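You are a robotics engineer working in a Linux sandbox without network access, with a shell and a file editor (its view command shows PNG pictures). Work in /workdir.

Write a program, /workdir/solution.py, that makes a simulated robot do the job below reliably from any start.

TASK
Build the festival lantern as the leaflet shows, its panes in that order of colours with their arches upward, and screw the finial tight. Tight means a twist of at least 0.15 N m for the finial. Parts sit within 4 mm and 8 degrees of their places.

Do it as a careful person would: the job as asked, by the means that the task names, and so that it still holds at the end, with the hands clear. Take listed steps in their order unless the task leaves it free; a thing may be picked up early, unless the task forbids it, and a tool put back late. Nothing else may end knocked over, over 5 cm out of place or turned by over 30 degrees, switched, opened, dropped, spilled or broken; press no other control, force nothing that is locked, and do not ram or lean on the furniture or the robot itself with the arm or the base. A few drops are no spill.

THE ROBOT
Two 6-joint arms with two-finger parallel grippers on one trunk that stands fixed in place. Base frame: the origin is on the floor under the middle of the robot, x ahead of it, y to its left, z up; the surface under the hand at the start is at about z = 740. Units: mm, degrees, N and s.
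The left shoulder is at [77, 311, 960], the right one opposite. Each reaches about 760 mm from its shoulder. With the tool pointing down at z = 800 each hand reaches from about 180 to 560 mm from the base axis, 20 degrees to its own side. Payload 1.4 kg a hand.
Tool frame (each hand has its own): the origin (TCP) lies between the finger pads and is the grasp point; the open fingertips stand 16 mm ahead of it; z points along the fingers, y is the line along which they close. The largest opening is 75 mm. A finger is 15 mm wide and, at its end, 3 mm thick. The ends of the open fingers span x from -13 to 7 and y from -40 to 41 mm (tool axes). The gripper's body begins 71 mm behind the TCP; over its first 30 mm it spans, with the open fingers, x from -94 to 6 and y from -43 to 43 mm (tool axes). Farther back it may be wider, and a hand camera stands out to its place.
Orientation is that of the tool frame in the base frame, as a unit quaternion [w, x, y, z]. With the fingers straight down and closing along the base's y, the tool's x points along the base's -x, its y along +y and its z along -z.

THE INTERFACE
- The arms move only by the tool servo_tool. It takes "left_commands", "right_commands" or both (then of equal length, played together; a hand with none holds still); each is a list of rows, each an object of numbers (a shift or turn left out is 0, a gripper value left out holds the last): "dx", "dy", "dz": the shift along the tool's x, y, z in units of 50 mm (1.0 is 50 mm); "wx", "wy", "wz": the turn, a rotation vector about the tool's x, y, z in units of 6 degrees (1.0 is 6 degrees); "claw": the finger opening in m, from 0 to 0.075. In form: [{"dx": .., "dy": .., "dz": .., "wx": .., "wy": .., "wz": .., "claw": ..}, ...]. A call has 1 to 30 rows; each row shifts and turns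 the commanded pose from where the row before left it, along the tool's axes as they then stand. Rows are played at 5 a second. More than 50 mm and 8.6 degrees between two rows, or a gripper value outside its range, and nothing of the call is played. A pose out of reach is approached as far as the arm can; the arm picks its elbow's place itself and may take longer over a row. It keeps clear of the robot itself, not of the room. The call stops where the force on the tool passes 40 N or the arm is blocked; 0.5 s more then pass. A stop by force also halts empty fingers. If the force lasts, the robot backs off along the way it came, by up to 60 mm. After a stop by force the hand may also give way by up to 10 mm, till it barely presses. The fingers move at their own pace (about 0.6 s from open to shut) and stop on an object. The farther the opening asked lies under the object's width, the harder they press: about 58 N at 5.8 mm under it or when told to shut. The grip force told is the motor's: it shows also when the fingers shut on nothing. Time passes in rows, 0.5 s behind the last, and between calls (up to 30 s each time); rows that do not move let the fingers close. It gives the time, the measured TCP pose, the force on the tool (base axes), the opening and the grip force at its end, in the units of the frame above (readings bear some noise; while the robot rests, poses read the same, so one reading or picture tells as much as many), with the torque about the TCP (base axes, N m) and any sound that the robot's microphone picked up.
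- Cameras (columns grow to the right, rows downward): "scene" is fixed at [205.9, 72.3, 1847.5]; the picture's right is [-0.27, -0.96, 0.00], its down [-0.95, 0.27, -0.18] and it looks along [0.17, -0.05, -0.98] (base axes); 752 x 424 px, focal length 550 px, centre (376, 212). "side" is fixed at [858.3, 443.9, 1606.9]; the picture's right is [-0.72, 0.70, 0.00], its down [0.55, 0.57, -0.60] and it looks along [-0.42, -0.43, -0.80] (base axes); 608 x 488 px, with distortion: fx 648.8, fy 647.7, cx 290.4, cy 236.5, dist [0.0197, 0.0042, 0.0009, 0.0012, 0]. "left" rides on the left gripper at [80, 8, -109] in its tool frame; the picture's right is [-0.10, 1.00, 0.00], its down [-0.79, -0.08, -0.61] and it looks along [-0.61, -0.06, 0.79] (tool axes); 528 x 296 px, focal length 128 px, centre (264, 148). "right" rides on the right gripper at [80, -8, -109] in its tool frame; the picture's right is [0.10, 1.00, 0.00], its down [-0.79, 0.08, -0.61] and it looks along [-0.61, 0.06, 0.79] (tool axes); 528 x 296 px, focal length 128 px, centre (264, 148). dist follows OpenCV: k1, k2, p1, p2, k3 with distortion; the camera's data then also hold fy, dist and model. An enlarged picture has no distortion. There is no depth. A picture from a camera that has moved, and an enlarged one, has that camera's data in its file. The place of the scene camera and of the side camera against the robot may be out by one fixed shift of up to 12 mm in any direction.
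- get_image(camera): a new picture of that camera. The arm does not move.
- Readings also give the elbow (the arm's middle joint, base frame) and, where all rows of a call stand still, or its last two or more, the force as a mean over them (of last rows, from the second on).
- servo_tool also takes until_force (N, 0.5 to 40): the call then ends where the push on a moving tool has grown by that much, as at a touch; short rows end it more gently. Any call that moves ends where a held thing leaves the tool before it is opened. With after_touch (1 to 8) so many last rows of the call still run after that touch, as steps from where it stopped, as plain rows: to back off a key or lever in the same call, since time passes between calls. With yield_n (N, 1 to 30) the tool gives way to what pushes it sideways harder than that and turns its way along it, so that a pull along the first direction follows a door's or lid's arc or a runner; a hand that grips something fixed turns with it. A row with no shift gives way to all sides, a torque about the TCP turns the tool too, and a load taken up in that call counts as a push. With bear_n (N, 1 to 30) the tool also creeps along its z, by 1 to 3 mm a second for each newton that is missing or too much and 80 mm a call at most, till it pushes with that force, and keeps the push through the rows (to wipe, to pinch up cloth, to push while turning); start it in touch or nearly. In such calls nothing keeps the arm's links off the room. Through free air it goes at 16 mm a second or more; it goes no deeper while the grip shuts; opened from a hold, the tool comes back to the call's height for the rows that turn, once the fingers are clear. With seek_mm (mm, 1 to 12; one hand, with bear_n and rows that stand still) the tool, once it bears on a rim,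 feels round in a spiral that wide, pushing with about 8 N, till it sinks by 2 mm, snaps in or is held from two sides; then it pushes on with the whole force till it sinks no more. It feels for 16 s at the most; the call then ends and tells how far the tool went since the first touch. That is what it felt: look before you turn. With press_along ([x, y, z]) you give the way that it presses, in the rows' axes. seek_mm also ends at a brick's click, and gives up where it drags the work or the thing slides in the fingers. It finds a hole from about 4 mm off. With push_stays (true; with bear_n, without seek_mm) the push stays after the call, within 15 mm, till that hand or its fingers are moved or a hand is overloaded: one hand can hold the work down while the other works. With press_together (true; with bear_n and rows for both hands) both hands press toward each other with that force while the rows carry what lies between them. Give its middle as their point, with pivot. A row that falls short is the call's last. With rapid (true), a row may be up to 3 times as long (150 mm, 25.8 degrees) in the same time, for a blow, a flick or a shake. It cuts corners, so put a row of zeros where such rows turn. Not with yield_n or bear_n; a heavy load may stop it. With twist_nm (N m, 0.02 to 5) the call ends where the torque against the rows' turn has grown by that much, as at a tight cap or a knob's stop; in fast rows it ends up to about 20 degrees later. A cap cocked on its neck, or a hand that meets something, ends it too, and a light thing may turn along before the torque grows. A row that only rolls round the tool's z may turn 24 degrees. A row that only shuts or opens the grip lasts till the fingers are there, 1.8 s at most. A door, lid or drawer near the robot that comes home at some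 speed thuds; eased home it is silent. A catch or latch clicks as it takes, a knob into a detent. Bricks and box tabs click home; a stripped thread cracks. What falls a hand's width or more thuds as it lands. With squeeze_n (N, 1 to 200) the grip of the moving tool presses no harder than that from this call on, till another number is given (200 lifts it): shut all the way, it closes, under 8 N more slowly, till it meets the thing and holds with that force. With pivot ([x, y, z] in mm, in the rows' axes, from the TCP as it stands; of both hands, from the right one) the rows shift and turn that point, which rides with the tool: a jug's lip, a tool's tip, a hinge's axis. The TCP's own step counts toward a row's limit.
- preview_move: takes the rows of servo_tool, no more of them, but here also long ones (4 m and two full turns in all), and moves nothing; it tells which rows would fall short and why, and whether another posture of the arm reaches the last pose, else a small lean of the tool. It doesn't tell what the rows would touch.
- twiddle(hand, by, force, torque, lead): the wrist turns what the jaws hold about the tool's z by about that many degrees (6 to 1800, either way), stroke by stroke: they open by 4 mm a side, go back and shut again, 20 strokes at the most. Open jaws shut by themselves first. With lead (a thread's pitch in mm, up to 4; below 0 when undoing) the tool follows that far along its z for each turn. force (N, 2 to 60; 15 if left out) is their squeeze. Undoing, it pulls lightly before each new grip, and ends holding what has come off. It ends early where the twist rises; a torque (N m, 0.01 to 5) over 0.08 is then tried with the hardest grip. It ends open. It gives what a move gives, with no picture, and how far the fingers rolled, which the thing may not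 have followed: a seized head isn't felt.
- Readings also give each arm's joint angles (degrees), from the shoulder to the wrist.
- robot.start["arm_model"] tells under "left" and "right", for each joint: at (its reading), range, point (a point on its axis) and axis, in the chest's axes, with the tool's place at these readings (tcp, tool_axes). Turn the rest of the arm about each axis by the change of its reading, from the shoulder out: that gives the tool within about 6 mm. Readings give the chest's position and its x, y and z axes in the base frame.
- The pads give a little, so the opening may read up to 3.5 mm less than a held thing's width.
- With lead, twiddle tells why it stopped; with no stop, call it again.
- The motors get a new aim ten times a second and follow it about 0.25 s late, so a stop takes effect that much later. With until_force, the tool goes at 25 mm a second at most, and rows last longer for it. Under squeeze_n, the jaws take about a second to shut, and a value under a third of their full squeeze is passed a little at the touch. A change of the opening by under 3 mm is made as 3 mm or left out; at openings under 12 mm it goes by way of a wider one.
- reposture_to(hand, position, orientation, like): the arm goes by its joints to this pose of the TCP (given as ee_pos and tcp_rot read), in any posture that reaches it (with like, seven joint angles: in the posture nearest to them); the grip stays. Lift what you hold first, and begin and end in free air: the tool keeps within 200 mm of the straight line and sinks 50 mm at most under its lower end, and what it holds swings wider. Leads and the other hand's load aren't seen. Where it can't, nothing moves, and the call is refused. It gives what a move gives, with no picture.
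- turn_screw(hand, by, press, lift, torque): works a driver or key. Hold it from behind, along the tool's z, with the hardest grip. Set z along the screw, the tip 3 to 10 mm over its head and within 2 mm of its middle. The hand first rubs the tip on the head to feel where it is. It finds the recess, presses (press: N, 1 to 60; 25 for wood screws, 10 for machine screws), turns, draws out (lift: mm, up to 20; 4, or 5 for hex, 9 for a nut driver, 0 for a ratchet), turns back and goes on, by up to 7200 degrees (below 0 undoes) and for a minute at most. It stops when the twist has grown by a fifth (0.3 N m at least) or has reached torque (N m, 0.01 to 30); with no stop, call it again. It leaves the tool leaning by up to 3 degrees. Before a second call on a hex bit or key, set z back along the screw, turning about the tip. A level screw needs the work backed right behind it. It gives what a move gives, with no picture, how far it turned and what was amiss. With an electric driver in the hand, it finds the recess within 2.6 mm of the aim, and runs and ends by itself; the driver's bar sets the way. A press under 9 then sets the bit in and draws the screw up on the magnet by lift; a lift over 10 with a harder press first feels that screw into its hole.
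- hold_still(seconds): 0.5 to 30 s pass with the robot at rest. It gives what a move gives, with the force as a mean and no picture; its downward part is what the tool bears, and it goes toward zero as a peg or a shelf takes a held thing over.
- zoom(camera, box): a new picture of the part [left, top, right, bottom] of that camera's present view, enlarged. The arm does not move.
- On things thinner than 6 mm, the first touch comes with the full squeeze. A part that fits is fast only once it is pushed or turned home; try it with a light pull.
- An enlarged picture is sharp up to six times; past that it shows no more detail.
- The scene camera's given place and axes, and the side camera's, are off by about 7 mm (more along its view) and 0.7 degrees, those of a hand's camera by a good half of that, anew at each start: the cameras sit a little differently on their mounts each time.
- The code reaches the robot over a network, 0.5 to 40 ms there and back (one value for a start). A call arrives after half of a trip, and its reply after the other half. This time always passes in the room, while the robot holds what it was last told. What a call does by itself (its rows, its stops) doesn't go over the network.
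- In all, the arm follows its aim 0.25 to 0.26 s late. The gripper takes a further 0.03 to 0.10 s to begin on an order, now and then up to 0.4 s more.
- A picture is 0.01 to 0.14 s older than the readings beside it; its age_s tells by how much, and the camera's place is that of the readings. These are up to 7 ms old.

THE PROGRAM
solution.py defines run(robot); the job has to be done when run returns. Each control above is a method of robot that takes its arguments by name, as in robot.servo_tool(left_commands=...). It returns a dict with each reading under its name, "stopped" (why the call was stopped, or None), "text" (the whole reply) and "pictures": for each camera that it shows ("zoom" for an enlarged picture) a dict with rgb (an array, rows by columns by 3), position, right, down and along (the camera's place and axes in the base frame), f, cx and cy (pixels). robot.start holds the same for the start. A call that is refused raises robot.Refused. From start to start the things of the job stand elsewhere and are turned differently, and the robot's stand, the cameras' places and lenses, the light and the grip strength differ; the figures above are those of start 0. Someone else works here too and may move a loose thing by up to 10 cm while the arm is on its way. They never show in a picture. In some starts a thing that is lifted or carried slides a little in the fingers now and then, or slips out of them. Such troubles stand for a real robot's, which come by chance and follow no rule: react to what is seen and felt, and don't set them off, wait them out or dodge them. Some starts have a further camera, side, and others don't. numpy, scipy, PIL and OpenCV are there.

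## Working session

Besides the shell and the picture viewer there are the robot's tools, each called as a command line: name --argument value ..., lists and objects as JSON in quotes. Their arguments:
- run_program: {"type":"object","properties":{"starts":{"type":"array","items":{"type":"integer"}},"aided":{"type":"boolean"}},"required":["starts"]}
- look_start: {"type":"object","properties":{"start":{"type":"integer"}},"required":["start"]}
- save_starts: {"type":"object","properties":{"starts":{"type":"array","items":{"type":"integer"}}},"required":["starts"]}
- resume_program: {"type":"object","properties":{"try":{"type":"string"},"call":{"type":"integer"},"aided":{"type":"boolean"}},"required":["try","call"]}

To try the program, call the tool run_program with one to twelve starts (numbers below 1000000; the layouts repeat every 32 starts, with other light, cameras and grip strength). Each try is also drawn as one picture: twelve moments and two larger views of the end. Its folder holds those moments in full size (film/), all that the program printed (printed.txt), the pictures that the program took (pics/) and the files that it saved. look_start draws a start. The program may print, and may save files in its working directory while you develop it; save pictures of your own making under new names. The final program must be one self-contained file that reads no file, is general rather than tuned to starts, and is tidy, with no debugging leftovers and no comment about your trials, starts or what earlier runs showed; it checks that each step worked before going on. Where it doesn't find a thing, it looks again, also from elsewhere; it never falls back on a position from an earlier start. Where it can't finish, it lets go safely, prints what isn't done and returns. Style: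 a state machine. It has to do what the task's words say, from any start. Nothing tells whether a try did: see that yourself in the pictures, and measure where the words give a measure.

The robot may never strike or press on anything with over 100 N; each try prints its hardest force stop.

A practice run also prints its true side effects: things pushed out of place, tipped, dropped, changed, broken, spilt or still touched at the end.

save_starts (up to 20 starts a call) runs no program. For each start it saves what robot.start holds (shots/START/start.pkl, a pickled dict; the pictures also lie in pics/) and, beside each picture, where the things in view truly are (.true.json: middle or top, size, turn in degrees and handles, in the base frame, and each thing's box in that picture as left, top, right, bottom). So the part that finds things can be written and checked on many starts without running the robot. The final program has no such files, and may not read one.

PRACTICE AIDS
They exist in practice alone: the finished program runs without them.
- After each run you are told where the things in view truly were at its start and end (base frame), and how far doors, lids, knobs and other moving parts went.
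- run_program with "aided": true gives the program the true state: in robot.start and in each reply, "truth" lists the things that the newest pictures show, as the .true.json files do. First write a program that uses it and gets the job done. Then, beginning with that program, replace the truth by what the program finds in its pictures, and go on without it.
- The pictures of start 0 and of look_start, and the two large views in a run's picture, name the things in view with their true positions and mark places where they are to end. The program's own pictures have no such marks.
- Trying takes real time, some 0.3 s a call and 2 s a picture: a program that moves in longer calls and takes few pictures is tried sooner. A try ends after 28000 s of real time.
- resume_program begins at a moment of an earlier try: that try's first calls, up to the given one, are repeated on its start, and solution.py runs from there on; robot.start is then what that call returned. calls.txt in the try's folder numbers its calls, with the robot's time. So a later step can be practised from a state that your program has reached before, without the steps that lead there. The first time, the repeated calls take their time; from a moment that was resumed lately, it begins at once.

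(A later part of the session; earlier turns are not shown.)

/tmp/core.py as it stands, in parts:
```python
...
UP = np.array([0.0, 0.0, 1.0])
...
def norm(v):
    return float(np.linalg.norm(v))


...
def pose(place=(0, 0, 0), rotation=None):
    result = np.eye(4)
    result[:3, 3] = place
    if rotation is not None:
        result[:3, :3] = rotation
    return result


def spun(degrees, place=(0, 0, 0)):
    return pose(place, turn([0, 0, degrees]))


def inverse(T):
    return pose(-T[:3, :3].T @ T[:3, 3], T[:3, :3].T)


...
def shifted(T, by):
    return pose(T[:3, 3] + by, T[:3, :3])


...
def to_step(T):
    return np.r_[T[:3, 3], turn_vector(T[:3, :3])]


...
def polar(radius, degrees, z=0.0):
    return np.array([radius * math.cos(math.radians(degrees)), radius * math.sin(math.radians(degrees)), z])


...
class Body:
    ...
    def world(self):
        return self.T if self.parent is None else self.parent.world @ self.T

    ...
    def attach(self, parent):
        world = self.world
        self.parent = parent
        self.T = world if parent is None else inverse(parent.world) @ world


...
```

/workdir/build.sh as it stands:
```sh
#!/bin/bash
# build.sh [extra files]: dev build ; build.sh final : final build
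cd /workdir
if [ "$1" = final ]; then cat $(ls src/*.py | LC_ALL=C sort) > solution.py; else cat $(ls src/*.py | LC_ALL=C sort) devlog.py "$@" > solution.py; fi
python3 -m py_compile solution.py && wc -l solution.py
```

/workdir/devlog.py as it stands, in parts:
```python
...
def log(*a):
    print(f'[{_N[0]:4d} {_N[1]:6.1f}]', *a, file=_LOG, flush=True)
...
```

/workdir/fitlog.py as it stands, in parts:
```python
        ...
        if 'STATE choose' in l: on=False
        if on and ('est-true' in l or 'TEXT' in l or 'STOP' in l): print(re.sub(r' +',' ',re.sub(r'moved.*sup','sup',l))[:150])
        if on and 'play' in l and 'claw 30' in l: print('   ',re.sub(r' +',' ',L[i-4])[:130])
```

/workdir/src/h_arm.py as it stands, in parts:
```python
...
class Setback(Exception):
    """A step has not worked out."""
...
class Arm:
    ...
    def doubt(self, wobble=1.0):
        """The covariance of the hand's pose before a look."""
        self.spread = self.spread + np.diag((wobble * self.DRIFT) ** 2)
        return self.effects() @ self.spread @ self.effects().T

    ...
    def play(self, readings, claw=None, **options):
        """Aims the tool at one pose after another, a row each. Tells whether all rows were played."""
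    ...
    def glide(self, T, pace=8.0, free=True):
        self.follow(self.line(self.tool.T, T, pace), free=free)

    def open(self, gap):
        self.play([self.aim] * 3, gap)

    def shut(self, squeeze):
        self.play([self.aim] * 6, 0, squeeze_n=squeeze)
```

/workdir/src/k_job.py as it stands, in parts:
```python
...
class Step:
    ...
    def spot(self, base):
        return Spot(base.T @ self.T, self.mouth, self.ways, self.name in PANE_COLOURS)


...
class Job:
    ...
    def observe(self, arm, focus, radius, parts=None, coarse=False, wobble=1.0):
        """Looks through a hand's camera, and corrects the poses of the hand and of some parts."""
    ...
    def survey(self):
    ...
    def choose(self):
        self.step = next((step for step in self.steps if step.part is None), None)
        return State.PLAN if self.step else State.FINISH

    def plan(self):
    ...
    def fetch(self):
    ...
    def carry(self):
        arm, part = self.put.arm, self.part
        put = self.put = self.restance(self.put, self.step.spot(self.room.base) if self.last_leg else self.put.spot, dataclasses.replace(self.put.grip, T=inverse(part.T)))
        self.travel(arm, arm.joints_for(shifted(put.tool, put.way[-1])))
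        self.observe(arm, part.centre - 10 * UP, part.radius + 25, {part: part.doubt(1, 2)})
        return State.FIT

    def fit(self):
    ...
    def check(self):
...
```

```bash
cd /workdir
grep -B7 -A1 "STOPPED" runs/015_start0/log.txt runs/015_start2/log.txt runs/015_start7/log.txt -h | sed 's/  */ /g;s/\[ /[/g;s/moved.*sup/sup/' | cut -c1-170 | head -30
cat > x1.py <<'E'
def tru(job,c):
    t=_TRUTH[0]; t=t['things'] if isinstance(t,dict) else t
    x=min([x for x in t if 'pillar' in x['name']],key=lambda x:norm(x['centre']-job.O-c)); return x['centre']-job.O-c,x['yaw'],x['tilt']
def experiment(job):
    job.survey(); rng=np.random.default_rng(int(abs(job.robot.start['left_ee_pos'][0]*10))); D=[]; job.height=-1.5
    def do():
        job.choose(); job.plan(); job.fetch(); job.carry(); job.fit(); job.check()
    if rng.random()<.6:
        try:
            while job.steps[1].part is None: do()
        except Setback as e: log('SETBACK',e); return
    job.steps=job.steps[2:8]
    for n in range(6):
        try: do()
        except Setback as e:
            log('SETBACK',e); D.append(dict(p='fetch',bad=str(e))); job.room.parts.remove(job.part); a=job.take.arm; a.load=None; a.open(30); a.glide(shifted(a.tool.T,40*UP)); job.step.part=job.part; continue
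        part,arm=job.part,job.put.arm; seat=lambda:job.step.spot(job.room.base).T; d=tru(job,carry(seat(),part.middle))
        D.append(dict(p='first',post=d))
        if norm(d[0])>4: job.room.parts.remove(part); continue
        hold=inverse(pose(seat()[:3,3]))@job.put.tool; part.attach(None); part.T=seat()
        tool=lambda yaw,h:pose(seat()[:3,3]+h*UP)@spun(yaw)@hold
        look=lambda:job.observe(arm,part.centre-20*UP,55,{part:part.doubt(.6,1.2)},wobble=2)
        yaw=0; arm.glide(tool(yaw,0)); look()
        for c in range(22):
            r=dict(p='ABCD'[rng.integers(4)],g=int(rng.integers(2)),n=n,side=arm.side); D.append(r)
            try:
                arm.glide(tool(yaw,0))
                if r['g']: arm.play([arm.aim]*8,0,squeeze_n=4)
                arm.shut(30); r['gap']=arm.gap
                if abs(arm.gap-14)>2: raise Setback('missed')
                part.T=seat(); part.attach(arm.tool); part.steady=False; held=part.T; T0=arm.tool.T; new=rng.uniform(-7,7)
                at=lambda h:pose(seat()[:3,3]+h*UP)@spun(new-yaw)@pose(-seat()[:3,3])@T0
                arm.glide(at(6),4,False); arm.glide(at(-8 if r['p']=='C' else -2),3,False); yaw=new
                if n==1 and c==21:
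                    down=[float(x) for x in -UP@arm.read[:3,:3]]; arm.play([arm.aim]*25,bear_n=28,press_along=down); log('PUSHED',arm.force); arm.glide(at(5),3,False); log('PULLED',arm.force); look(); arm.glide(at(-2),3,False)
                if r['p'] in 'BD': arm.play([arm.aim]*4,0,squeeze_n=2)
                if r['p']=='D':
                    A=arm.aim; arm.play([shifted(A,polar(1.5*(1-k/8),100*k,-k/8)) for k in range(9)])
                look(); r.update(pre=tru(job,part.centre),W=part.world.copy(),B=job.room.base.T.copy(),F=arm.force,seat=seat()); part.attach(None)
                arm.open(30); look(); part.T=seat(); part.steady=True
                r.update(post=tru(job,part.centre),kick=to_step(inverse(r['B'])@job.room.base.T)[[0,1,5]])
                if norm(r['post'][0])>4: raise Setback('thrown')
            except Setback as e:
                r['bad']=str(e); log('SETBACK',e); part.attach(None); job.room.parts.remove(part); arm.open(30); break
        arm.glide(shifted(arm.tool.T,job.put.back)); _pickle.dump(D,open('rel.pkl','wb'))
        if part in job.room.parts: part.attach(job.room.base)
        if norm(job.room.base.T[:2,3])>25: break
    _pickle.dump(D,open('rel.pkl','wb'))
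E
./build.sh x1.py
```

```text
[103 93.0] pillar [-36.3 52. 41.1] ax[-4.25 -3.38] | est-true [13.78 23.88 16.86] tilt 22 sup 2/0.03
[104 95.7] play r n8 claw None tcp [-41.55 52.69 116.71] err [24.07 29.84 24.91] 9.96 F [0.8 4.2 10.5] M [-0.08 0.04 -0.02] gap 6.2
[106 95.7] obs33 r tcp [-41.3 53.35 117.28] d [-0.83 0.37 -0.06 -0. -0.11 0.04] sup 912/0.74 0.5s
[106 95.7] pillar [-30.41 60.64 38.57] ax[-6.1 -4.95] | est-true [16.95 28.06 15.07] tilt 26 sup 13/0.13
[107 99.2] play r n10 claw None tcp [-44.73 48.31 119.74] err [20.14 24.85 19.22] 8.14 F [0.9 2.5 9. ] M [-0.06 0.01 0. ] gap 5.9
[109 99.2] obs34 r tcp [-45.17 48.06 119.48] d [0.56 0.08 -0.07 -0.04 0.13 0.05] sup 973/0.76 0.6s
[109 99.2] pillar [-37.22 54.17 40.35] ax[-4.08 -4.05] | est-true [14.01 25.42 16.08] tilt 23 sup 8/0.09
[110 101.8] STOPPED stopped in row 8 (right hand): the held thing left the tool; the commanded pose is now the measured one
[110 101.8] play r n8 claw None tcp [-64.46 25.4 101.7 ] err [-0.51 3.39 1.51] 0.67 F [-0.4 -1.2 0.5] M [0. 0.02 0. ] gap 0.0
--
[169 146.8] obs54 r tcp [52.41 -34.86 129.36] d [0.68 0.39 -0.21 0.01 0.11 -0.01] sup 692/0.87 0.3s
[169 146.8] pillar [57.8 -32.47 48.83] ax[-1.28 -1.05] | est-true [-1.38 -0.44 -0.19] tilt 0 sup 96/0.65
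[169 146.8] STATE carry pillar
[170 149.1] play r n6 claw None tcp [54.21 32.84 128.22] err [1.77 -1.9 0.83] 0.45 F [-0.3 0.3 0.5] M [0.03 -0.02 -0.03] gap 14.0
[172 149.1] obs55 r tcp [53.95 32.78 128.95] d [-0.29 0.07 -0.73 0.01 -0.01 -0.01] sup 788/0.89 0.4s
[172 149.1] pillar [57.11 34.45 48.34] ax[0.03 -0.2 ] | est-true [-0.86 -0.73 0.34] tilt 2 sup 115/0.80
[172 149.1] STATE fit pillar
[173 151.8] STOPPED stopped in row 6 (right hand): the held thing left the tool; the commanded pose is now the measured one
[173 151.8] play r n6 claw None tcp [51.6 29.14 113.1 ] err [-1. -4.85 2.7 ] 0.81 F [-0.7 0.1 3. ] M [0.03 -0.04 0.03] gap 0.0
--
[406 312.6] pillar [0.04 65.52 16.77] ax[-0.56 -0.39] | est-true [-1.47 -0.85 0.76] tilt 0 sup 74/0.83
[407 315.2] play r n8 claw None tcp [-13.66 58.96 125.65] err [-0.13 0.17 2.09] 0.08 F [-0.9 0.1 0.2] M [-0.06 -0.01 0.03] gap 30.0
[409 315.2] obs134 r tcp [-13.41 59.21 126.36] d [-0.72 0.1 -0.32 -0.05 -0.08 -0.03] sup 1106/0.89 0.4s
[409 315.2] pillar [0.19 65.69 16.61] ax[-0.85 -0.58] | est-true [-1.6 -0.84 0.6 ] tilt 0 sup 110/0.84
[410 317.3] play r n6 claw None tcp [-4.27 63.49 95.95] err [-0.67 -0.44 1.77] 0.21 F [1.4 -0.4 0.1] M [0.01 0.01 -0.03] gap 30.0
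[412 317.3] obs135 r tcp [-4.69 63.35 95.05] d [0.92 0.08 0.4 0.11 0.07 -0.01] sup 1104/0.86 0.4s
[412 317.3] pillar [0.6 65.8 16.27] ax[-1.11 -0.71] | est-true [-1.43 -0.85 0.26] tilt 0 sup 112/0.79
[413 318.8] STOPPED stopped in row 1 (right hand): the force on the tool passed its limit at 117 N (the readings are from after the stop); the commanded pose is now the m
[413 318.8] TEXT heard: thud, thud
1728 solution.py
```

run_program --starts '[0,1,2,7,9]' --aided true

```text
start 0: the program ran to its end; ended at 578 s after 592 calls; force stops 0; side effects: lantern pillar2 on the floor; picture: runs/016_start0/film.png
truly, at the start (base frame, mm): lantern pillar middle [365.0, 115.0, 802.0], turned -90.0 degrees; lantern pane middle [365.0, 242.0, 792.0], turned -90.0 degrees; lantern pillar middle [440.0, 115.0, 802.0], turned -90.0 degrees; lantern pane middle [440.0, 322.0, 792.0], turned -90.0 degrees; lantern pillar middle [515.0, 115.0, 802.0], turned -90.0 degrees; lantern pane middle [440.0, 242.0, 792.0], turned -90.0 degrees; lantern pillar middle [365.0, 170.0, 802.0], turned -90.0 degrees; lantern pane middle [515.0, 322.0, 792.0], turned -90.0 degrees; lantern pillar middle [440.0, 170.0, 802.0], turned -90.0 degrees; lantern pane middle [515.0, 242.0, 792.0], turned -90.0 degrees; lantern pillar middle [515.0, 170.0, 802.0], turned -90.0 degrees; lantern pane middle [365.0, 322.0, 792.0], turned -90.0 degrees; candle holder middle [579.0, 41.0, 757.0], turned 87.0 degrees; battery candle middle [244.0, -191.0, 766.0], turned -164.0 degrees; roof ring middle [480.0, -230.0, 755.0], turned -90.0 degrees; lantern dome middle [413.0, -434.0, 794.0], turned 62.0 degrees
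truly, at the end (base frame, mm): lantern pillar middle [510.0, -132.0, 756.0], turned -70.0 degrees; lantern pane middle [365.0, 242.0, 792.0], turned -90.0 degrees; lantern pillar middle [646.0, -4.0, 748.0], turned 172.0 degrees; lantern pane middle [440.0, 322.0, 792.0], turned -90.0 degrees; lantern pillar middle [453.0, 139.0, 8.0], turned 157.0 degrees; lantern pane middle [440.0, 242.0, 792.0], turned -90.0 degrees; lantern pillar middle [371.0, -171.0, 757.0], turned 97.0 degrees; lantern pane middle [515.0, 322.0, 792.0], turned -90.0 degrees; lantern pillar middle [437.0, -128.0, 761.0], turned -173.0 degrees; lantern pane middle [515.0, 242.0, 792.0], turned -90.0 degrees; lantern pillar middle [388.0, 78.0, 774.0], turned -155.0 degrees; lantern pane middle [365.0, 322.0, 792.0], turned -90.0 degrees; candle holder middle [469.0, -8.0, 773.0], turned 37.0 degrees; battery candle middle [468.0, -9.0, 799.0], turned -114.0 degrees; roof ring middle [480.0, -231.0, 755.0], turned -90.0 degrees; lantern dome middle [413.0, -434.0, 794.0], turned 61.0 degrees

start 1: the program ran to its end; ended at 735 s after 728 calls; force stops 0; side effects: none; picture: runs/016_start1/film.png
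truly, at the start (base frame, mm): lantern pillar middle [365.0, 165.0, 802.0], turned -90.0 degrees; lantern pane middle [365.0, 292.0, 792.0], turned -90.0 degrees; lantern pillar middle [440.0, 165.0, 802.0], turned -90.0 degrees; lantern pane middle [440.0, 372.0, 792.0], turned -90.0 degrees; lantern pillar middle [515.0, 165.0, 802.0], turned -90.0 degrees; lantern pane middle [440.0, 292.0, 792.0], turned -90.0 degrees; lantern pillar middle [365.0, 220.0, 802.0], turned -90.0 degrees; lantern pane middle [515.0, 372.0, 792.0], turned -90.0 degrees; lantern pillar middle [440.0, 220.0, 802.0], turned -90.0 degrees; lantern pane middle [515.0, 292.0, 792.0], turned -90.0 degrees; lantern pillar middle [515.0, 220.0, 802.0], turned -90.0 degrees; lantern pane middle [365.0, 372.0, 792.0], turned -90.0 degrees; candle holder middle [267.0, -12.0, 757.0], turned 91.0 degrees; battery candle middle [245.0, -304.0, 770.0], turned -90.0 degrees; roof ring middle [519.0, -204.0, 755.0], turned 5.0 degrees; lantern dome middle [474.0, -363.0, 794.0], turned -86.0 degrees
truly, at the end (base frame, mm): lantern pillar middle [611.0, -6.0, 752.0], turned 55.0 degrees; lantern pane middle [365.0, 292.0, 792.0], turned -90.0 degrees; lantern pillar middle [623.0, 19.0, 748.0], turned 39.0 degrees; lantern pane middle [440.0, 372.0, 792.0], turned -90.0 degrees; lantern pillar middle [566.0, 131.0, 756.0], turned 62.0 degrees; lantern pane middle [440.0, 292.0, 792.0], turned -90.0 degrees; lantern pillar middle [504.0, -123.0, 766.0], turned -153.0 degrees; lantern pane middle [515.0, 372.0, 792.0], turned -90.0 degrees; lantern pillar middle [475.0, 24.0, 780.0], turned 157.0 degrees; lantern pane middle [515.0, 292.0, 792.0], turned -90.0 degrees; lantern pillar middle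 [959.0, -668.0, 748.0], turned -101.0 degrees; lantern pane middle [365.0, 372.0, 792.0], turned -90.0 degrees; candle holder middle [267.0, -12.0, 757.0], turned 91.0 degrees; battery candle middle [244.0, -304.0, 770.0], turned -90.0 degrees; roof ring middle [519.0, -204.0, 755.0], turned 5.0 degrees; lantern dome middle [474.0, -363.0, 794.0], turned -86.0 degrees

start 2: the program ran to its end; ended at 362 s after 392 calls; force stops 0; side effects: none; picture: runs/016_start2/film.png
truly, at the start (base frame, mm): lantern pillar middle [365.0, 65.0, 802.0], turned -90.0 degrees; lantern pane middle [365.0, 192.0, 792.0], turned -90.0 degrees; lantern pillar middle [440.0, 65.0, 802.0], turned -90.0 degrees; lantern pane middle [440.0, 272.0, 792.0], turned -90.0 degrees; lantern pillar middle [515.0, 65.0, 802.0], turned -90.0 degrees; lantern pane middle [440.0, 192.0, 792.0], turned -90.0 degrees; lantern pillar middle [365.0, 120.0, 802.0], turned -90.0 degrees; lantern pane middle [515.0, 272.0, 792.0], turned -90.0 degrees; lantern pillar middle [440.0, 120.0, 802.0], turned -90.0 degrees; lantern pane middle [515.0, 192.0, 792.0], turned -90.0 degrees; lantern pillar middle [515.0, 120.0, 802.0], turned -90.0 degrees; lantern pane middle [365.0, 272.0, 792.0], turned -90.0 degrees; candle holder middle [329.0, -5.0, 757.0], turned 96.0 degrees; battery candle middle [245.0, -17.0, 770.0], turned -35.0 degrees; roof ring middle [455.0, -347.0, 755.0], turned -90.0 degrees; lantern dome middle [481.0, -522.0, 790.0], turned 107.0 degrees
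truly, at the end (base frame, mm): lantern pillar middle [452.0, -110.0, 779.0], turned -128.0 degrees; lantern pane middle [365.0, 192.0, 792.0], turned -90.0 degrees; lantern pillar middle [619.0, -47.0, 748.0], turned -29.0 degrees; lantern pane middle [440.0, 272.0, 792.0], turned -90.0 degrees; lantern pillar middle [469.0, -4.0, 823.0], turned -178.0 degrees; lantern pane middle [440.0, 192.0, 792.0], turned -90.0 degrees; lantern pillar middle [461.0, -146.0, 818.0], turned -98.0 degrees; lantern pane middle [515.0, 272.0, 792.0], turned -90.0 degrees; lantern pillar middle [459.0, -52.0, 778.0], turned -87.0 degrees; lantern pane middle [515.0, 192.0, 792.0], turned -90.0 degrees; lantern pillar middle [404.0, -37.0, 823.0], turned -132.0 degrees; lantern pane middle [365.0, 272.0, 792.0], turned -90.0 degrees; candle holder middle [329.0, -5.0, 757.0], turned 96.0 degrees; battery candle middle [245.0, -17.0, 770.0], turned -35.0 degrees; roof ring middle [455.0, -347.0, 755.0], turned -90.0 degrees; lantern dome middle [481.0, -522.0, 790.0], turned 106.0 degrees

start 7: the program ran to its end; ended at 639 s after 669 calls; force stops 0; side effects: lantern pillar0 on the floor; lantern pillar5 on the floor; picture: runs/016_start7/film.png
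truly, at the start (base frame, mm): lantern pillar middle [415.0, 65.0, 802.0], turned -90.0 degrees; lantern pane middle [415.0, 192.0, 792.0], turned -90.0 degrees; lantern pillar middle [490.0, 65.0, 802.0], turned -90.0 degrees; lantern pane middle [490.0, 272.0, 792.0], turned -90.0 degrees; lantern pillar middle [565.0, 65.0, 802.0], turned -90.0 degrees; lantern pane middle [490.0, 192.0, 792.0], turned -90.0 degrees; lantern pillar middle [415.0, 120.0, 802.0], turned -90.0 degrees; lantern pane middle [565.0, 272.0, 792.0], turned -90.0 degrees; lantern pillar middle [490.0, 120.0, 802.0], turned -90.0 degrees; lantern pane middle [565.0, 192.0, 792.0], turned -90.0 degrees; lantern pillar middle [565.0, 120.0, 802.0], turned -90.0 degrees; lantern pane middle [415.0, 272.0, 792.0], turned -90.0 degrees; candle holder middle [504.0, -482.0, 757.0], turned 40.0 degrees; battery candle middle [325.0, -13.0, 775.0], turned -143.0 degrees; roof ring middle [514.0, -318.0, 755.0], turned 90.0 degrees; lantern dome middle [633.0, -473.0, 794.0], turned 87.0 degrees
truly, at the end (base frame, mm): lantern pillar middle [607.0, 2150.0, 8.0], turned 160.0 degrees; lantern pane middle [415.0, 192.0, 792.0], turned -90.0 degrees; lantern pillar middle [513.0, -52.0, 778.0], turned -126.0 degrees; lantern pane middle [490.0, 272.0, 792.0], turned -90.0 degrees; lantern pillar middle [281.0, -184.0, 749.0], turned 111.0 degrees; lantern pane middle [490.0, 192.0, 792.0], turned -90.0 degrees; lantern pillar middle [614.0, -262.0, 756.0], turned 87.0 degrees; lantern pane middle [565.0, 272.0, 792.0], turned -90.0 degrees; lantern pillar middle [483.0, -116.0, 781.0], turned 64.0 degrees; lantern pane middle [565.0, 192.0, 792.0], turned -90.0 degrees; lantern pillar middle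 [165.0, -18.0, 79.0], turned 121.0 degrees; lantern pane middle [415.0, 272.0, 792.0], turned -90.0 degrees; candle holder middle [494.0, -78.0, 773.0], turned 70.0 degrees; battery candle middle [493.0, -78.0, 799.0], turned 173.0 degrees; roof ring middle [514.0, -318.0, 755.0], turned 90.0 degrees; lantern dome middle [633.0, -473.0, 794.0], turned 86.0 degrees

start 9: the program ran to its end; ended at 82 s after 86 calls; force stops 0; side effects: none; picture: runs/016_start9/film.png
truly, at the start (base frame, mm): lantern pillar middle [315.0, 115.0, 802.0], turned -90.0 degrees; lantern pane middle [315.0, 242.0, 792.0], turned -90.0 degrees; lantern pillar middle [390.0, 115.0, 802.0], turned -90.0 degrees; lantern pane middle [390.0, 322.0, 792.0], turned -90.0 degrees; lantern pillar middle [465.0, 115.0, 802.0], turned -90.0 degrees; lantern pane middle [390.0, 242.0, 792.0], turned -90.0 degrees; lantern pillar middle [315.0, 170.0, 802.0], turned -90.0 degrees; lantern pane middle [465.0, 322.0, 792.0], turned -90.0 degrees; lantern pillar middle [390.0, 170.0, 802.0], turned -90.0 degrees; lantern pane middle [465.0, 242.0, 792.0], turned -90.0 degrees; lantern pillar middle [465.0, 170.0, 802.0], turned -90.0 degrees; lantern pane middle [315.0, 322.0, 792.0], turned -90.0 degrees; candle holder middle [241.0, -38.0, 757.0], turned 87.0 degrees; battery candle middle [200.0, -336.0, 771.0], turned 48.0 degrees; roof ring middle [357.0, -230.0, 755.0], turned 98.0 degrees; lantern dome middle [422.0, -401.0, 794.0], turned 175.0 degrees
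truly, at the end (base frame, mm): lantern pillar middle [315.0, 115.0, 802.0], turned -90.0 degrees; lantern pane middle [315.0, 242.0, 792.0], turned -90.0 degrees; lantern pillar middle [390.0, 115.0, 802.0], turned -90.0 degrees; lantern pane middle [390.0, 322.0, 792.0], turned -90.0 degrees; lantern pillar middle [465.0, 115.0, 802.0], turned -90.0 degrees; lantern pane middle [390.0, 242.0, 792.0], turned -90.0 degrees; lantern pillar middle [315.0, 170.0, 802.0], turned -90.0 degrees; lantern pane middle [465.0, 322.0, 792.0], turned -90.0 degrees; lantern pillar middle [390.0, 170.0, 802.0], turned -90.0 degrees; lantern pane middle [465.0, 242.0, 792.0], turned -90.0 degrees; lantern pillar middle [465.0, 170.0, 802.0], turned -90.0 degrees; lantern pane middle [315.0, 322.0, 792.0], turned -90.0 degrees; candle holder middle [415.0, -31.0, 773.0], turned 42.0 degrees; battery candle middle [200.0, -336.0, 771.0], turned 48.0 degrees; roof ring middle [357.0, -230.0, 755.0], turned 98.0 degrees; lantern dome middle [422.0, -401.0, 794.0], turned 175.0 degrees
```

```bash
cd /workdir && wc -l src/*.py && ls runs | tail -8
```

```text
   20 src/a_head.py
   95 src/b2_colours.py
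   96 src/b_geom.py
  152 src/c_solids.py
  181 src/d_vision.py
   78 src/e_kit.py
   56 src/f_linkage.py
  172 src/g_find.py
  183 src/h_arm.py
   78 src/i_room.py
  237 src/j_plan.py
  254 src/k_job.py
 1602 total
015_start2
015_start4
015_start7
016_start0
016_start1
016_start2
016_start7
016_start9
```

```bash
cd /workdir && cat x1.py && cat src/k_job.py
```

```text
def tru(job,c):
    t=_TRUTH[0]; t=t['things'] if isinstance(t,dict) else t
    x=min([x for x in t if 'pillar' in x['name']],key=lambda x:norm(x['centre']-job.O-c)); return x['centre']-job.O-c,x['yaw'],x['tilt']
def experiment(job):
    job.survey(); rng=np.random.default_rng(int(abs(job.robot.start['left_ee_pos'][0]*10))); D=[]; job.height=-1.5
    def do():
        job.choose(); job.plan(); job.fetch(); job.carry(); job.fit(); job.check()
    if rng.random()<.6:
        try:
            while job.steps[1].part is None: do()
        except Setback as e: log('SETBACK',e); return
    job.steps=job.steps[2:8]
    for n in range(6):
        try: do()
        except Setback as e:
            log('SETBACK',e); D.append(dict(p='fetch',bad=str(e))); job.room.parts.remove(job.part); a=job.take.arm; a.load=None; a.open(30); a.glide(shifted(a.tool.T,40*UP)); job.step.part=job.part; continue
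        part,arm=job.part,job.put.arm; seat=lambda:job.step.spot(job.room.base).T; d=tru(job,carry(seat(),part.middle))
        D.append(dict(p='first',post=d))
        if norm(d[0])>4: job.room.parts.remove(part); continue
        hold=inverse(pose(seat()[:3,3]))@job.put.tool; part.attach(None); part.T=seat()
        tool=lambda yaw,h:pose(seat()[:3,3]+h*UP)@spun(yaw)@hold
        look=lambda:job.observe(arm,part.centre-20*UP,55,{part:part.doubt(.6,1.2)},wobble=2)
        yaw=0; arm.glide(tool(yaw,0)); look()
        for c in range(22):
            r=dict(p='ABCD'[rng.integers(4)],g=int(rng.integers(2)),n=n,side=arm.side); D.append(r)
            try:
                arm.glide(tool(yaw,0))
                if r['g']: arm.play([arm.aim]*8,0,squeeze_n=4)
                arm.shut(30); r['gap']=arm.gap
                if abs(arm.gap-14)>2: raise Setback('missed')
                part.T=seat(); part.attach(arm.tool); part.steady=False; held=part.T; T0=arm.tool.T; new=rng.uniform(-7,7)
                at=lambda h:pose(seat()[:3,3]+h*UP)@spun(new-yaw)@pose(-seat()[:3,3])@T0
                arm.glide(at(6),4,False); arm.glide(at(-8 if r['p']=='C' else -2),3,False); yaw=new
                if n==1 and c==21:
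                    down=[float(x) for x in -UP@arm.read[:3,:3]]; arm.play([arm.aim]*25,bear_n=28,press_along=down); log('PUSHED',arm.force); arm.glide(at(5),3,False); log('PULLED',arm.force); look(); arm.glide(at(-2),3,False)
                if r['p'] in 'BD': arm.play([arm.aim]*4,0,squeeze_n=2)
                if r['p']=='D':
                    A=arm.aim; arm.play([shifted(A,polar(1.5*(1-k/8),100*k,-k/8)) for k in range(9)])
                look(); r.update(pre=tru(job,part.centre),W=part.world.copy(),B=job.room.base.T.copy(),F=arm.force,seat=seat()); part.attach(None)
                arm.open(30); look(); part.T=seat(); part.steady=True
                r.update(post=tru(job,part.centre),kick=to_step(inverse(r['B'])@job.room.base.T)[[0,1,5]])
                if norm(r['post'][0])>4: raise Setback('thrown')
            except Setback as e:
                r['bad']=str(e); log('SETBACK',e); part.attach(None); job.room.parts.remove(part); arm.open(30); break
        arm.glide(shifted(arm.tool.T,job.put.back)); _pickle.dump(D,open('rel.pkl','wb'))
        if part in job.room.parts: part.attach(job.room.base)
        if norm(job.room.base.T[:2,3])>25: break
    _pickle.dump(D,open('rel.pkl','wb'))


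# ---------------------------------------------------------------------------- the job

class State(enum.Enum):
    SURVEY, CHOOSE, PLAN, FETCH, CARRY, FIT, CHECK, SEARCH, SCREW, FINISH, GIVE_UP, END = range(12)


class Step:
    """A part that the leaflet asks for, and its place."""

    def __init__(self, name, T, mouth, ways=None):
        self.name, self.T, self.mouth, self.ways, self.part = name, T, mouth, ways, None

    def spot(self, base):
        return Spot(base.T @ self.T, self.mouth, self.ways, self.name in PANE_COLOURS)


def leaflet(shoulder):
    """The steps in the leaflet's order. Among pillars and among panes, those farthest from a shoulder come first."""
    def far_first(steps):
        return sorted(steps, key=lambda step: -norm(step.T[:2, 3] - shoulder[:2]))

    pillars = [Step('pillar', pose(polar(SOCKET_RADIUS, angle, FLOOR_Z)), 12) for angle in range(30, 360, 60)]
    panes = [Step(PANE_COLOURS[angle // 60 % 3], spun(angle, polar(SLOT_RADIUS, angle, FLOOR_Z)), 12,
                  [[15 * UP, polar(aside, angle, 19)] for aside in (18, -18)]) for angle in range(0, 360, 60)]
    return ([Step('holder', pose(FLOOR_Z * UP), 4.4), Step('candle', pose(19 * UP), 13)]
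            + far_first(pillars) + far_first(panes)
            + [Step('ring', pose(106 * UP), 16), Step('dome', pose(111 * UP), 7),
               Step('bead', pose(179 * UP), 22), Step('finial', pose(193.3 * UP), 8)])


class Job:
    LOOSE = ('dome', 'ring', 'candle', 'holder', 'bead', 'finial')

    def __init__(self, robot):
        self.robot = robot
        self.arms = [Arm(robot, side) for side in ('left', 'right')]
        self.overhead = Eye(robot, 'scene')
        self.room = self.steps = self.step = self.part = self.take = self.put = None

    def run(self):
        state = State.SURVEY
        while state is not State.END:
            try:
                state = getattr(self, state.name.lower())()
            except Setback as setback:
                state = self.recover(state, setback)

    def recover(self, state, setback):
        print(state.name, setback)
        return State.END

    # looking

    def observe(self, arm, focus, radius, parts=None, coarse=False, wobble=1.0):
        """Looks through a hand's camera, and corrects the poses of the hand and of some parts."""
        parts = parts or {}
        doubt = arm.doubt(wobble)
        scene = self.room.scene() + [arm.tool]
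        marks = self.room.fixtures + [part for part in self.room.parts if part.steady and part not in parts]
        views = [arm.eye.look(), arm.eye.zoom(focus, radius)]
        pixels = math.sqrt(np.trace(doubt[:3, :3])) + 3 * math.sqrt(np.trace(doubt[3:, 3:]))
        Match(views[:1], scene, {arm.tool: doubt}, [each for each in (24, 16, 10, 6) if each < 3 * pixels] + [4], marks)
        if coarse:
            Match(views[1:], scene, parts, [20, 14, 9], list(parts), 4.0)
        base = self.room.base
        check = Match(views[:1], scene, {base: [1, 1, 0.01, 0.01, 0.01, 1]}, [4], [base])
        if check.support()[1] < 0.6:
            Match(views[:1], scene, {base: [15, 15, 0.01, 0.01, 0.01, 8]}, [24, 16, 10, 6, 4], [base])
        match = Match(views, scene, {arm.tool: doubt, base: [0.5, 0.5, 0.01, 0.01, 0.01, 0.3], **parts}, [7, 5, 4], marks + list(parts))
        arm.learn(arm.tool.T, match.doubt(arm.tool))
        return views, match

    def calibrate(self, arm):
        """Finds where a hand's camera sits, from the fingertips, and gets a first idea of the arm's faults."""
        for place, tilt, swing in (((370, 200, 960), 25, 0), ((400, 130, 930), 35, 25), ((380, 200, 920), 15, -20)):
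            self.travel(arm, self.posture(arm, place, tilt, swing), 50)
            if not arm.ready:
                self.observe(arm, arm.tool.T[:3, 3], 100)
                tips = Body('fingertips', arm.tool.solids[2::3], parent=arm.tool)
                view = arm.eye.zoom(carry(arm.tool.T, [-10, 0, 0]), 42)
                Match([view], self.room.scene() + [arm.tool], {arm.eye.body: [3.5, 3.5, 3.5, 0.35, 0.35, 0.35]},
                      [24, 16, 10, 6, 4], [tips], 3.0)
                arm.forget()
                arm.ready = True
            self.observe(arm, np.zeros(3), 110)

    # moving

    def posture(self, arm, place, tilt, swing=0):
        """The joint angles for a place in the robot's frame (on the arm's own side), with the hand tilted outward."""
        place = np.multiply(place, [1, arm.outward, 1])
        rotation = turn([0, 0, heading(place - arm.linkage.root) - swing * arm.outward]) @ DOWN @ turn([0, -tilt, 0])
        return arm.linkage.solve(pose(place, rotation)) + arm.faults[:6]

    def travel(self, arm, joints, gap=None):
        arm.follow(route(self.room, arm, joints, arm.gap if gap is None else max(gap, arm.gap)), gap)

    def park(self, arm):
        joints = self.posture(arm, (190, 500, 1000), 0)
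        if np.abs(joints - arm.joints).max() > 6:
            self.travel(arm, joints)

    # the states

    def survey(self):
        eye, seen = self.overhead, self.overhead.body.T
        eye.body.T = inverse(find_board(eye.look(), 749)) @ seen
        self.settle_board(seen)
        for arm in self.arms:
            self.park(arm)
        views = self.overview()
        Match([eye.wide], self.room.scene(), {eye.body: [25, 25, 25, 1.5, 1.5, 1.5]}, [14, 8, 5])
        Match(views, self.room.scene(), {eye.body: [10, 10, 10, 0.6, 0.6, 0.6]}, [6, 4])
        self.settle_board(seen)
        for T in PANE_STANDS:
            panes = [Part(colour, T, True) for colour in PANE_COLOURS]
            self.room.parts.append(max(panes, key=lambda pane: evidence(views[0], pane, self.room.fixtures)[0]))
        for name in self.LOOSE:
            part = Part(name)
            if not find_part(views, part, self.room.scene(), (-240, -620), (175, 440)):
                raise Setback(f'the {name} is not to be seen')
            self.room.parts.append(part)
        self.steps = leaflet(carry(self.arms[0].foot, self.arms[0].linkage.root))
        return State.CHOOSE

    def settle_board(self, seen):
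        board = seen @ inverse(self.overhead.body.T)
        board = spun(heading(board[:3, 0]), board[:3, 3])
        self.room = Room(board)
        self.room.parts = [Part('pillar', T, True) for T in PILLAR_STANDS]
        for arm in self.arms:
            arm.board = board
            arm.locate()

    def overview(self):
        self.overhead.look()
        return [self.overhead.zoom((-40, y, 20), 225) for y in (230, -60, -350)]

    def choose(self):
        self.step = next((step for step in self.steps if step.part is None), None)
        return State.PLAN if self.step else State.FINISH

    def plan(self):
        used = [step.part for step in self.steps]
        parts = [part for part in self.room.parts if part.name == self.step.name and part not in used]
        best, goal = (np.inf, None, None), self.step.spot(self.room.base)
        for part in sorted(parts, key=lambda part: part.T[0, 3] + 0.1 * part.T[1, 3])[:2]:
            plan = Planner(self.room, self.arms, part).transfer(self.source(part), goal)
            if plan[0] < best[0] - 1:
                best, self.part = plan, part
        _, self.take, self.put = best
        if not self.take:
            raise Setback(f'no hand can bring the {self.step.name} to its place')
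        self.last_leg = self.put.spot is goal
        return State.FETCH

    def source(self, part):
        return Spot(part.world, 12 if part.steady else 0)

    def restance(self, stance, spot, grip=None):
        stance = Planner(self.room, self.arms, self.part).stance(stance.arm, grip or stance.grip, spot)
        if not stance:
            raise Setback(f'the hand has no room for the {self.part.name}')
        return stance

    def fetch(self):
        arm, part, grip = self.take.arm, self.part, self.take.grip
        for other in self.arms:
            if other is not arm:
                self.park(other)
        if not arm.ready:
            self.calibrate(arm)
        radius = part.radius + 22
        near = arm.joints_for(shifted(self.take.tool, self.take.back))
        self.travel(arm, raised(arm, near, 40), min(75, grip.width + grip.spare))
        self.observe(arm, part.centre, radius + 15, {part: part.doubt(0.5, 1) if part.steady else part.doubt((5, 5, 2), 8, 12)}, not part.steady)
        take = self.restance(self.take, self.source(part))
        self.travel(arm, arm.joints_for(shifted(take.tool, take.back)))
        hold = inverse(part.world) @ take.tool
        self.observe(arm, part.centre, radius, {part: part.doubt(0.5, 1) if part.steady else part.doubt(1.5, 3)})
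        for _ in range(4):
            arm.glide(part.world @ hold)
            self.observe(arm, part.centre, radius, {part: part.doubt(0.5, 1) if part.steady else part.doubt(1, 2)})
            off = to_step(inverse(part.world @ hold) @ arm.tool.T)
            if abs(off[1]) < 0.8 and norm(off[:3]) < 1.8:
                break
        arm.shut(grip.squeeze)
        if not grip.width - 4.5 < arm.gap < grip.width + 2.5 or arm.gap < 0.8:
            raise Setback(f'the fingers have missed the {part.name}')
        part.attach(arm.tool)
        arm.load, part.steady = part, False
        self.observe(arm, part.centre, radius, {part: part.doubt(1, 2)})
        arm.glide(shifted(arm.tool.T, take.way[-1]), 6)
        self.observe(arm, part.centre, radius, {part: part.doubt(1.5, 3)})
        return State.CARRY

    def carry(self):
        arm, part = self.put.arm, self.part
        put = self.put = self.restance(self.put, self.step.spot(self.room.base) if self.last_leg else self.put.spot, dataclasses.replace(self.put.grip, T=inverse(part.T)))
        self.travel(arm, arm.joints_for(shifted(put.tool, put.way[-1])))
        self.observe(arm, part.centre - 10 * UP, part.radius + 25, {part: part.doubt(1, 2)})
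        return State.FIT

    def fit(self):
        put, part = self.put, self.part
        arm = put.arm
        seat = inverse(self.room.base.T) @ put.seat
        mouth = put.spot.mouth

        def look(doubt):
            self.observe(arm, part.world[:3, 3], max(40, 0.8 * part.radius + 15), {part: part.doubt(doubt, 2 * doubt)}, wobble=2)
            return (part.world - self.room.base.T @ seat)[:3, 3]

        def go(height, held, free):
            arm.glide(shifted(self.room.base.T @ seat, height * UP) @ inverse(held), 4, free)

        for attempt in range(8):
            for _ in range(6):
                go(mouth + 3, part.T, True)
                off = look(0.4)
                if norm(off[:2]) < 0.9:
                    break
            held = part.T
            go(mouth - 4, held, False)
            if look(0.8)[2] < mouth - 2:
                break
        go(self.height, held, False)
        look(0.8)
        arm.load = None
        part.attach(None)
        arm.open(put.grip.width + (EASE + 3 if put.spot.slot else put.grip.spare))
        self.observe(arm, part.centre, part.radius + 20, {part: part.doubt(1, 2)}, wobble=4)
        arm.glide(shifted(arm.tool.T, put.back), 8)
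        return State.CHECK

    def check(self):
        put, part = self.put, self.part
        self.observe(put.arm, part.centre, part.radius + 20, {part: part.doubt(2, 3)})
        part.steady = put.spot.mouth > 0
        if self.last_leg:
            self.step.part = part
            part.attach(self.room.base)
        return State.CHOOSE

    def finish(self):
        for arm in self.arms:
            self.park(arm)
        return State.END


def run(robot):
    Job(robot).run()
```

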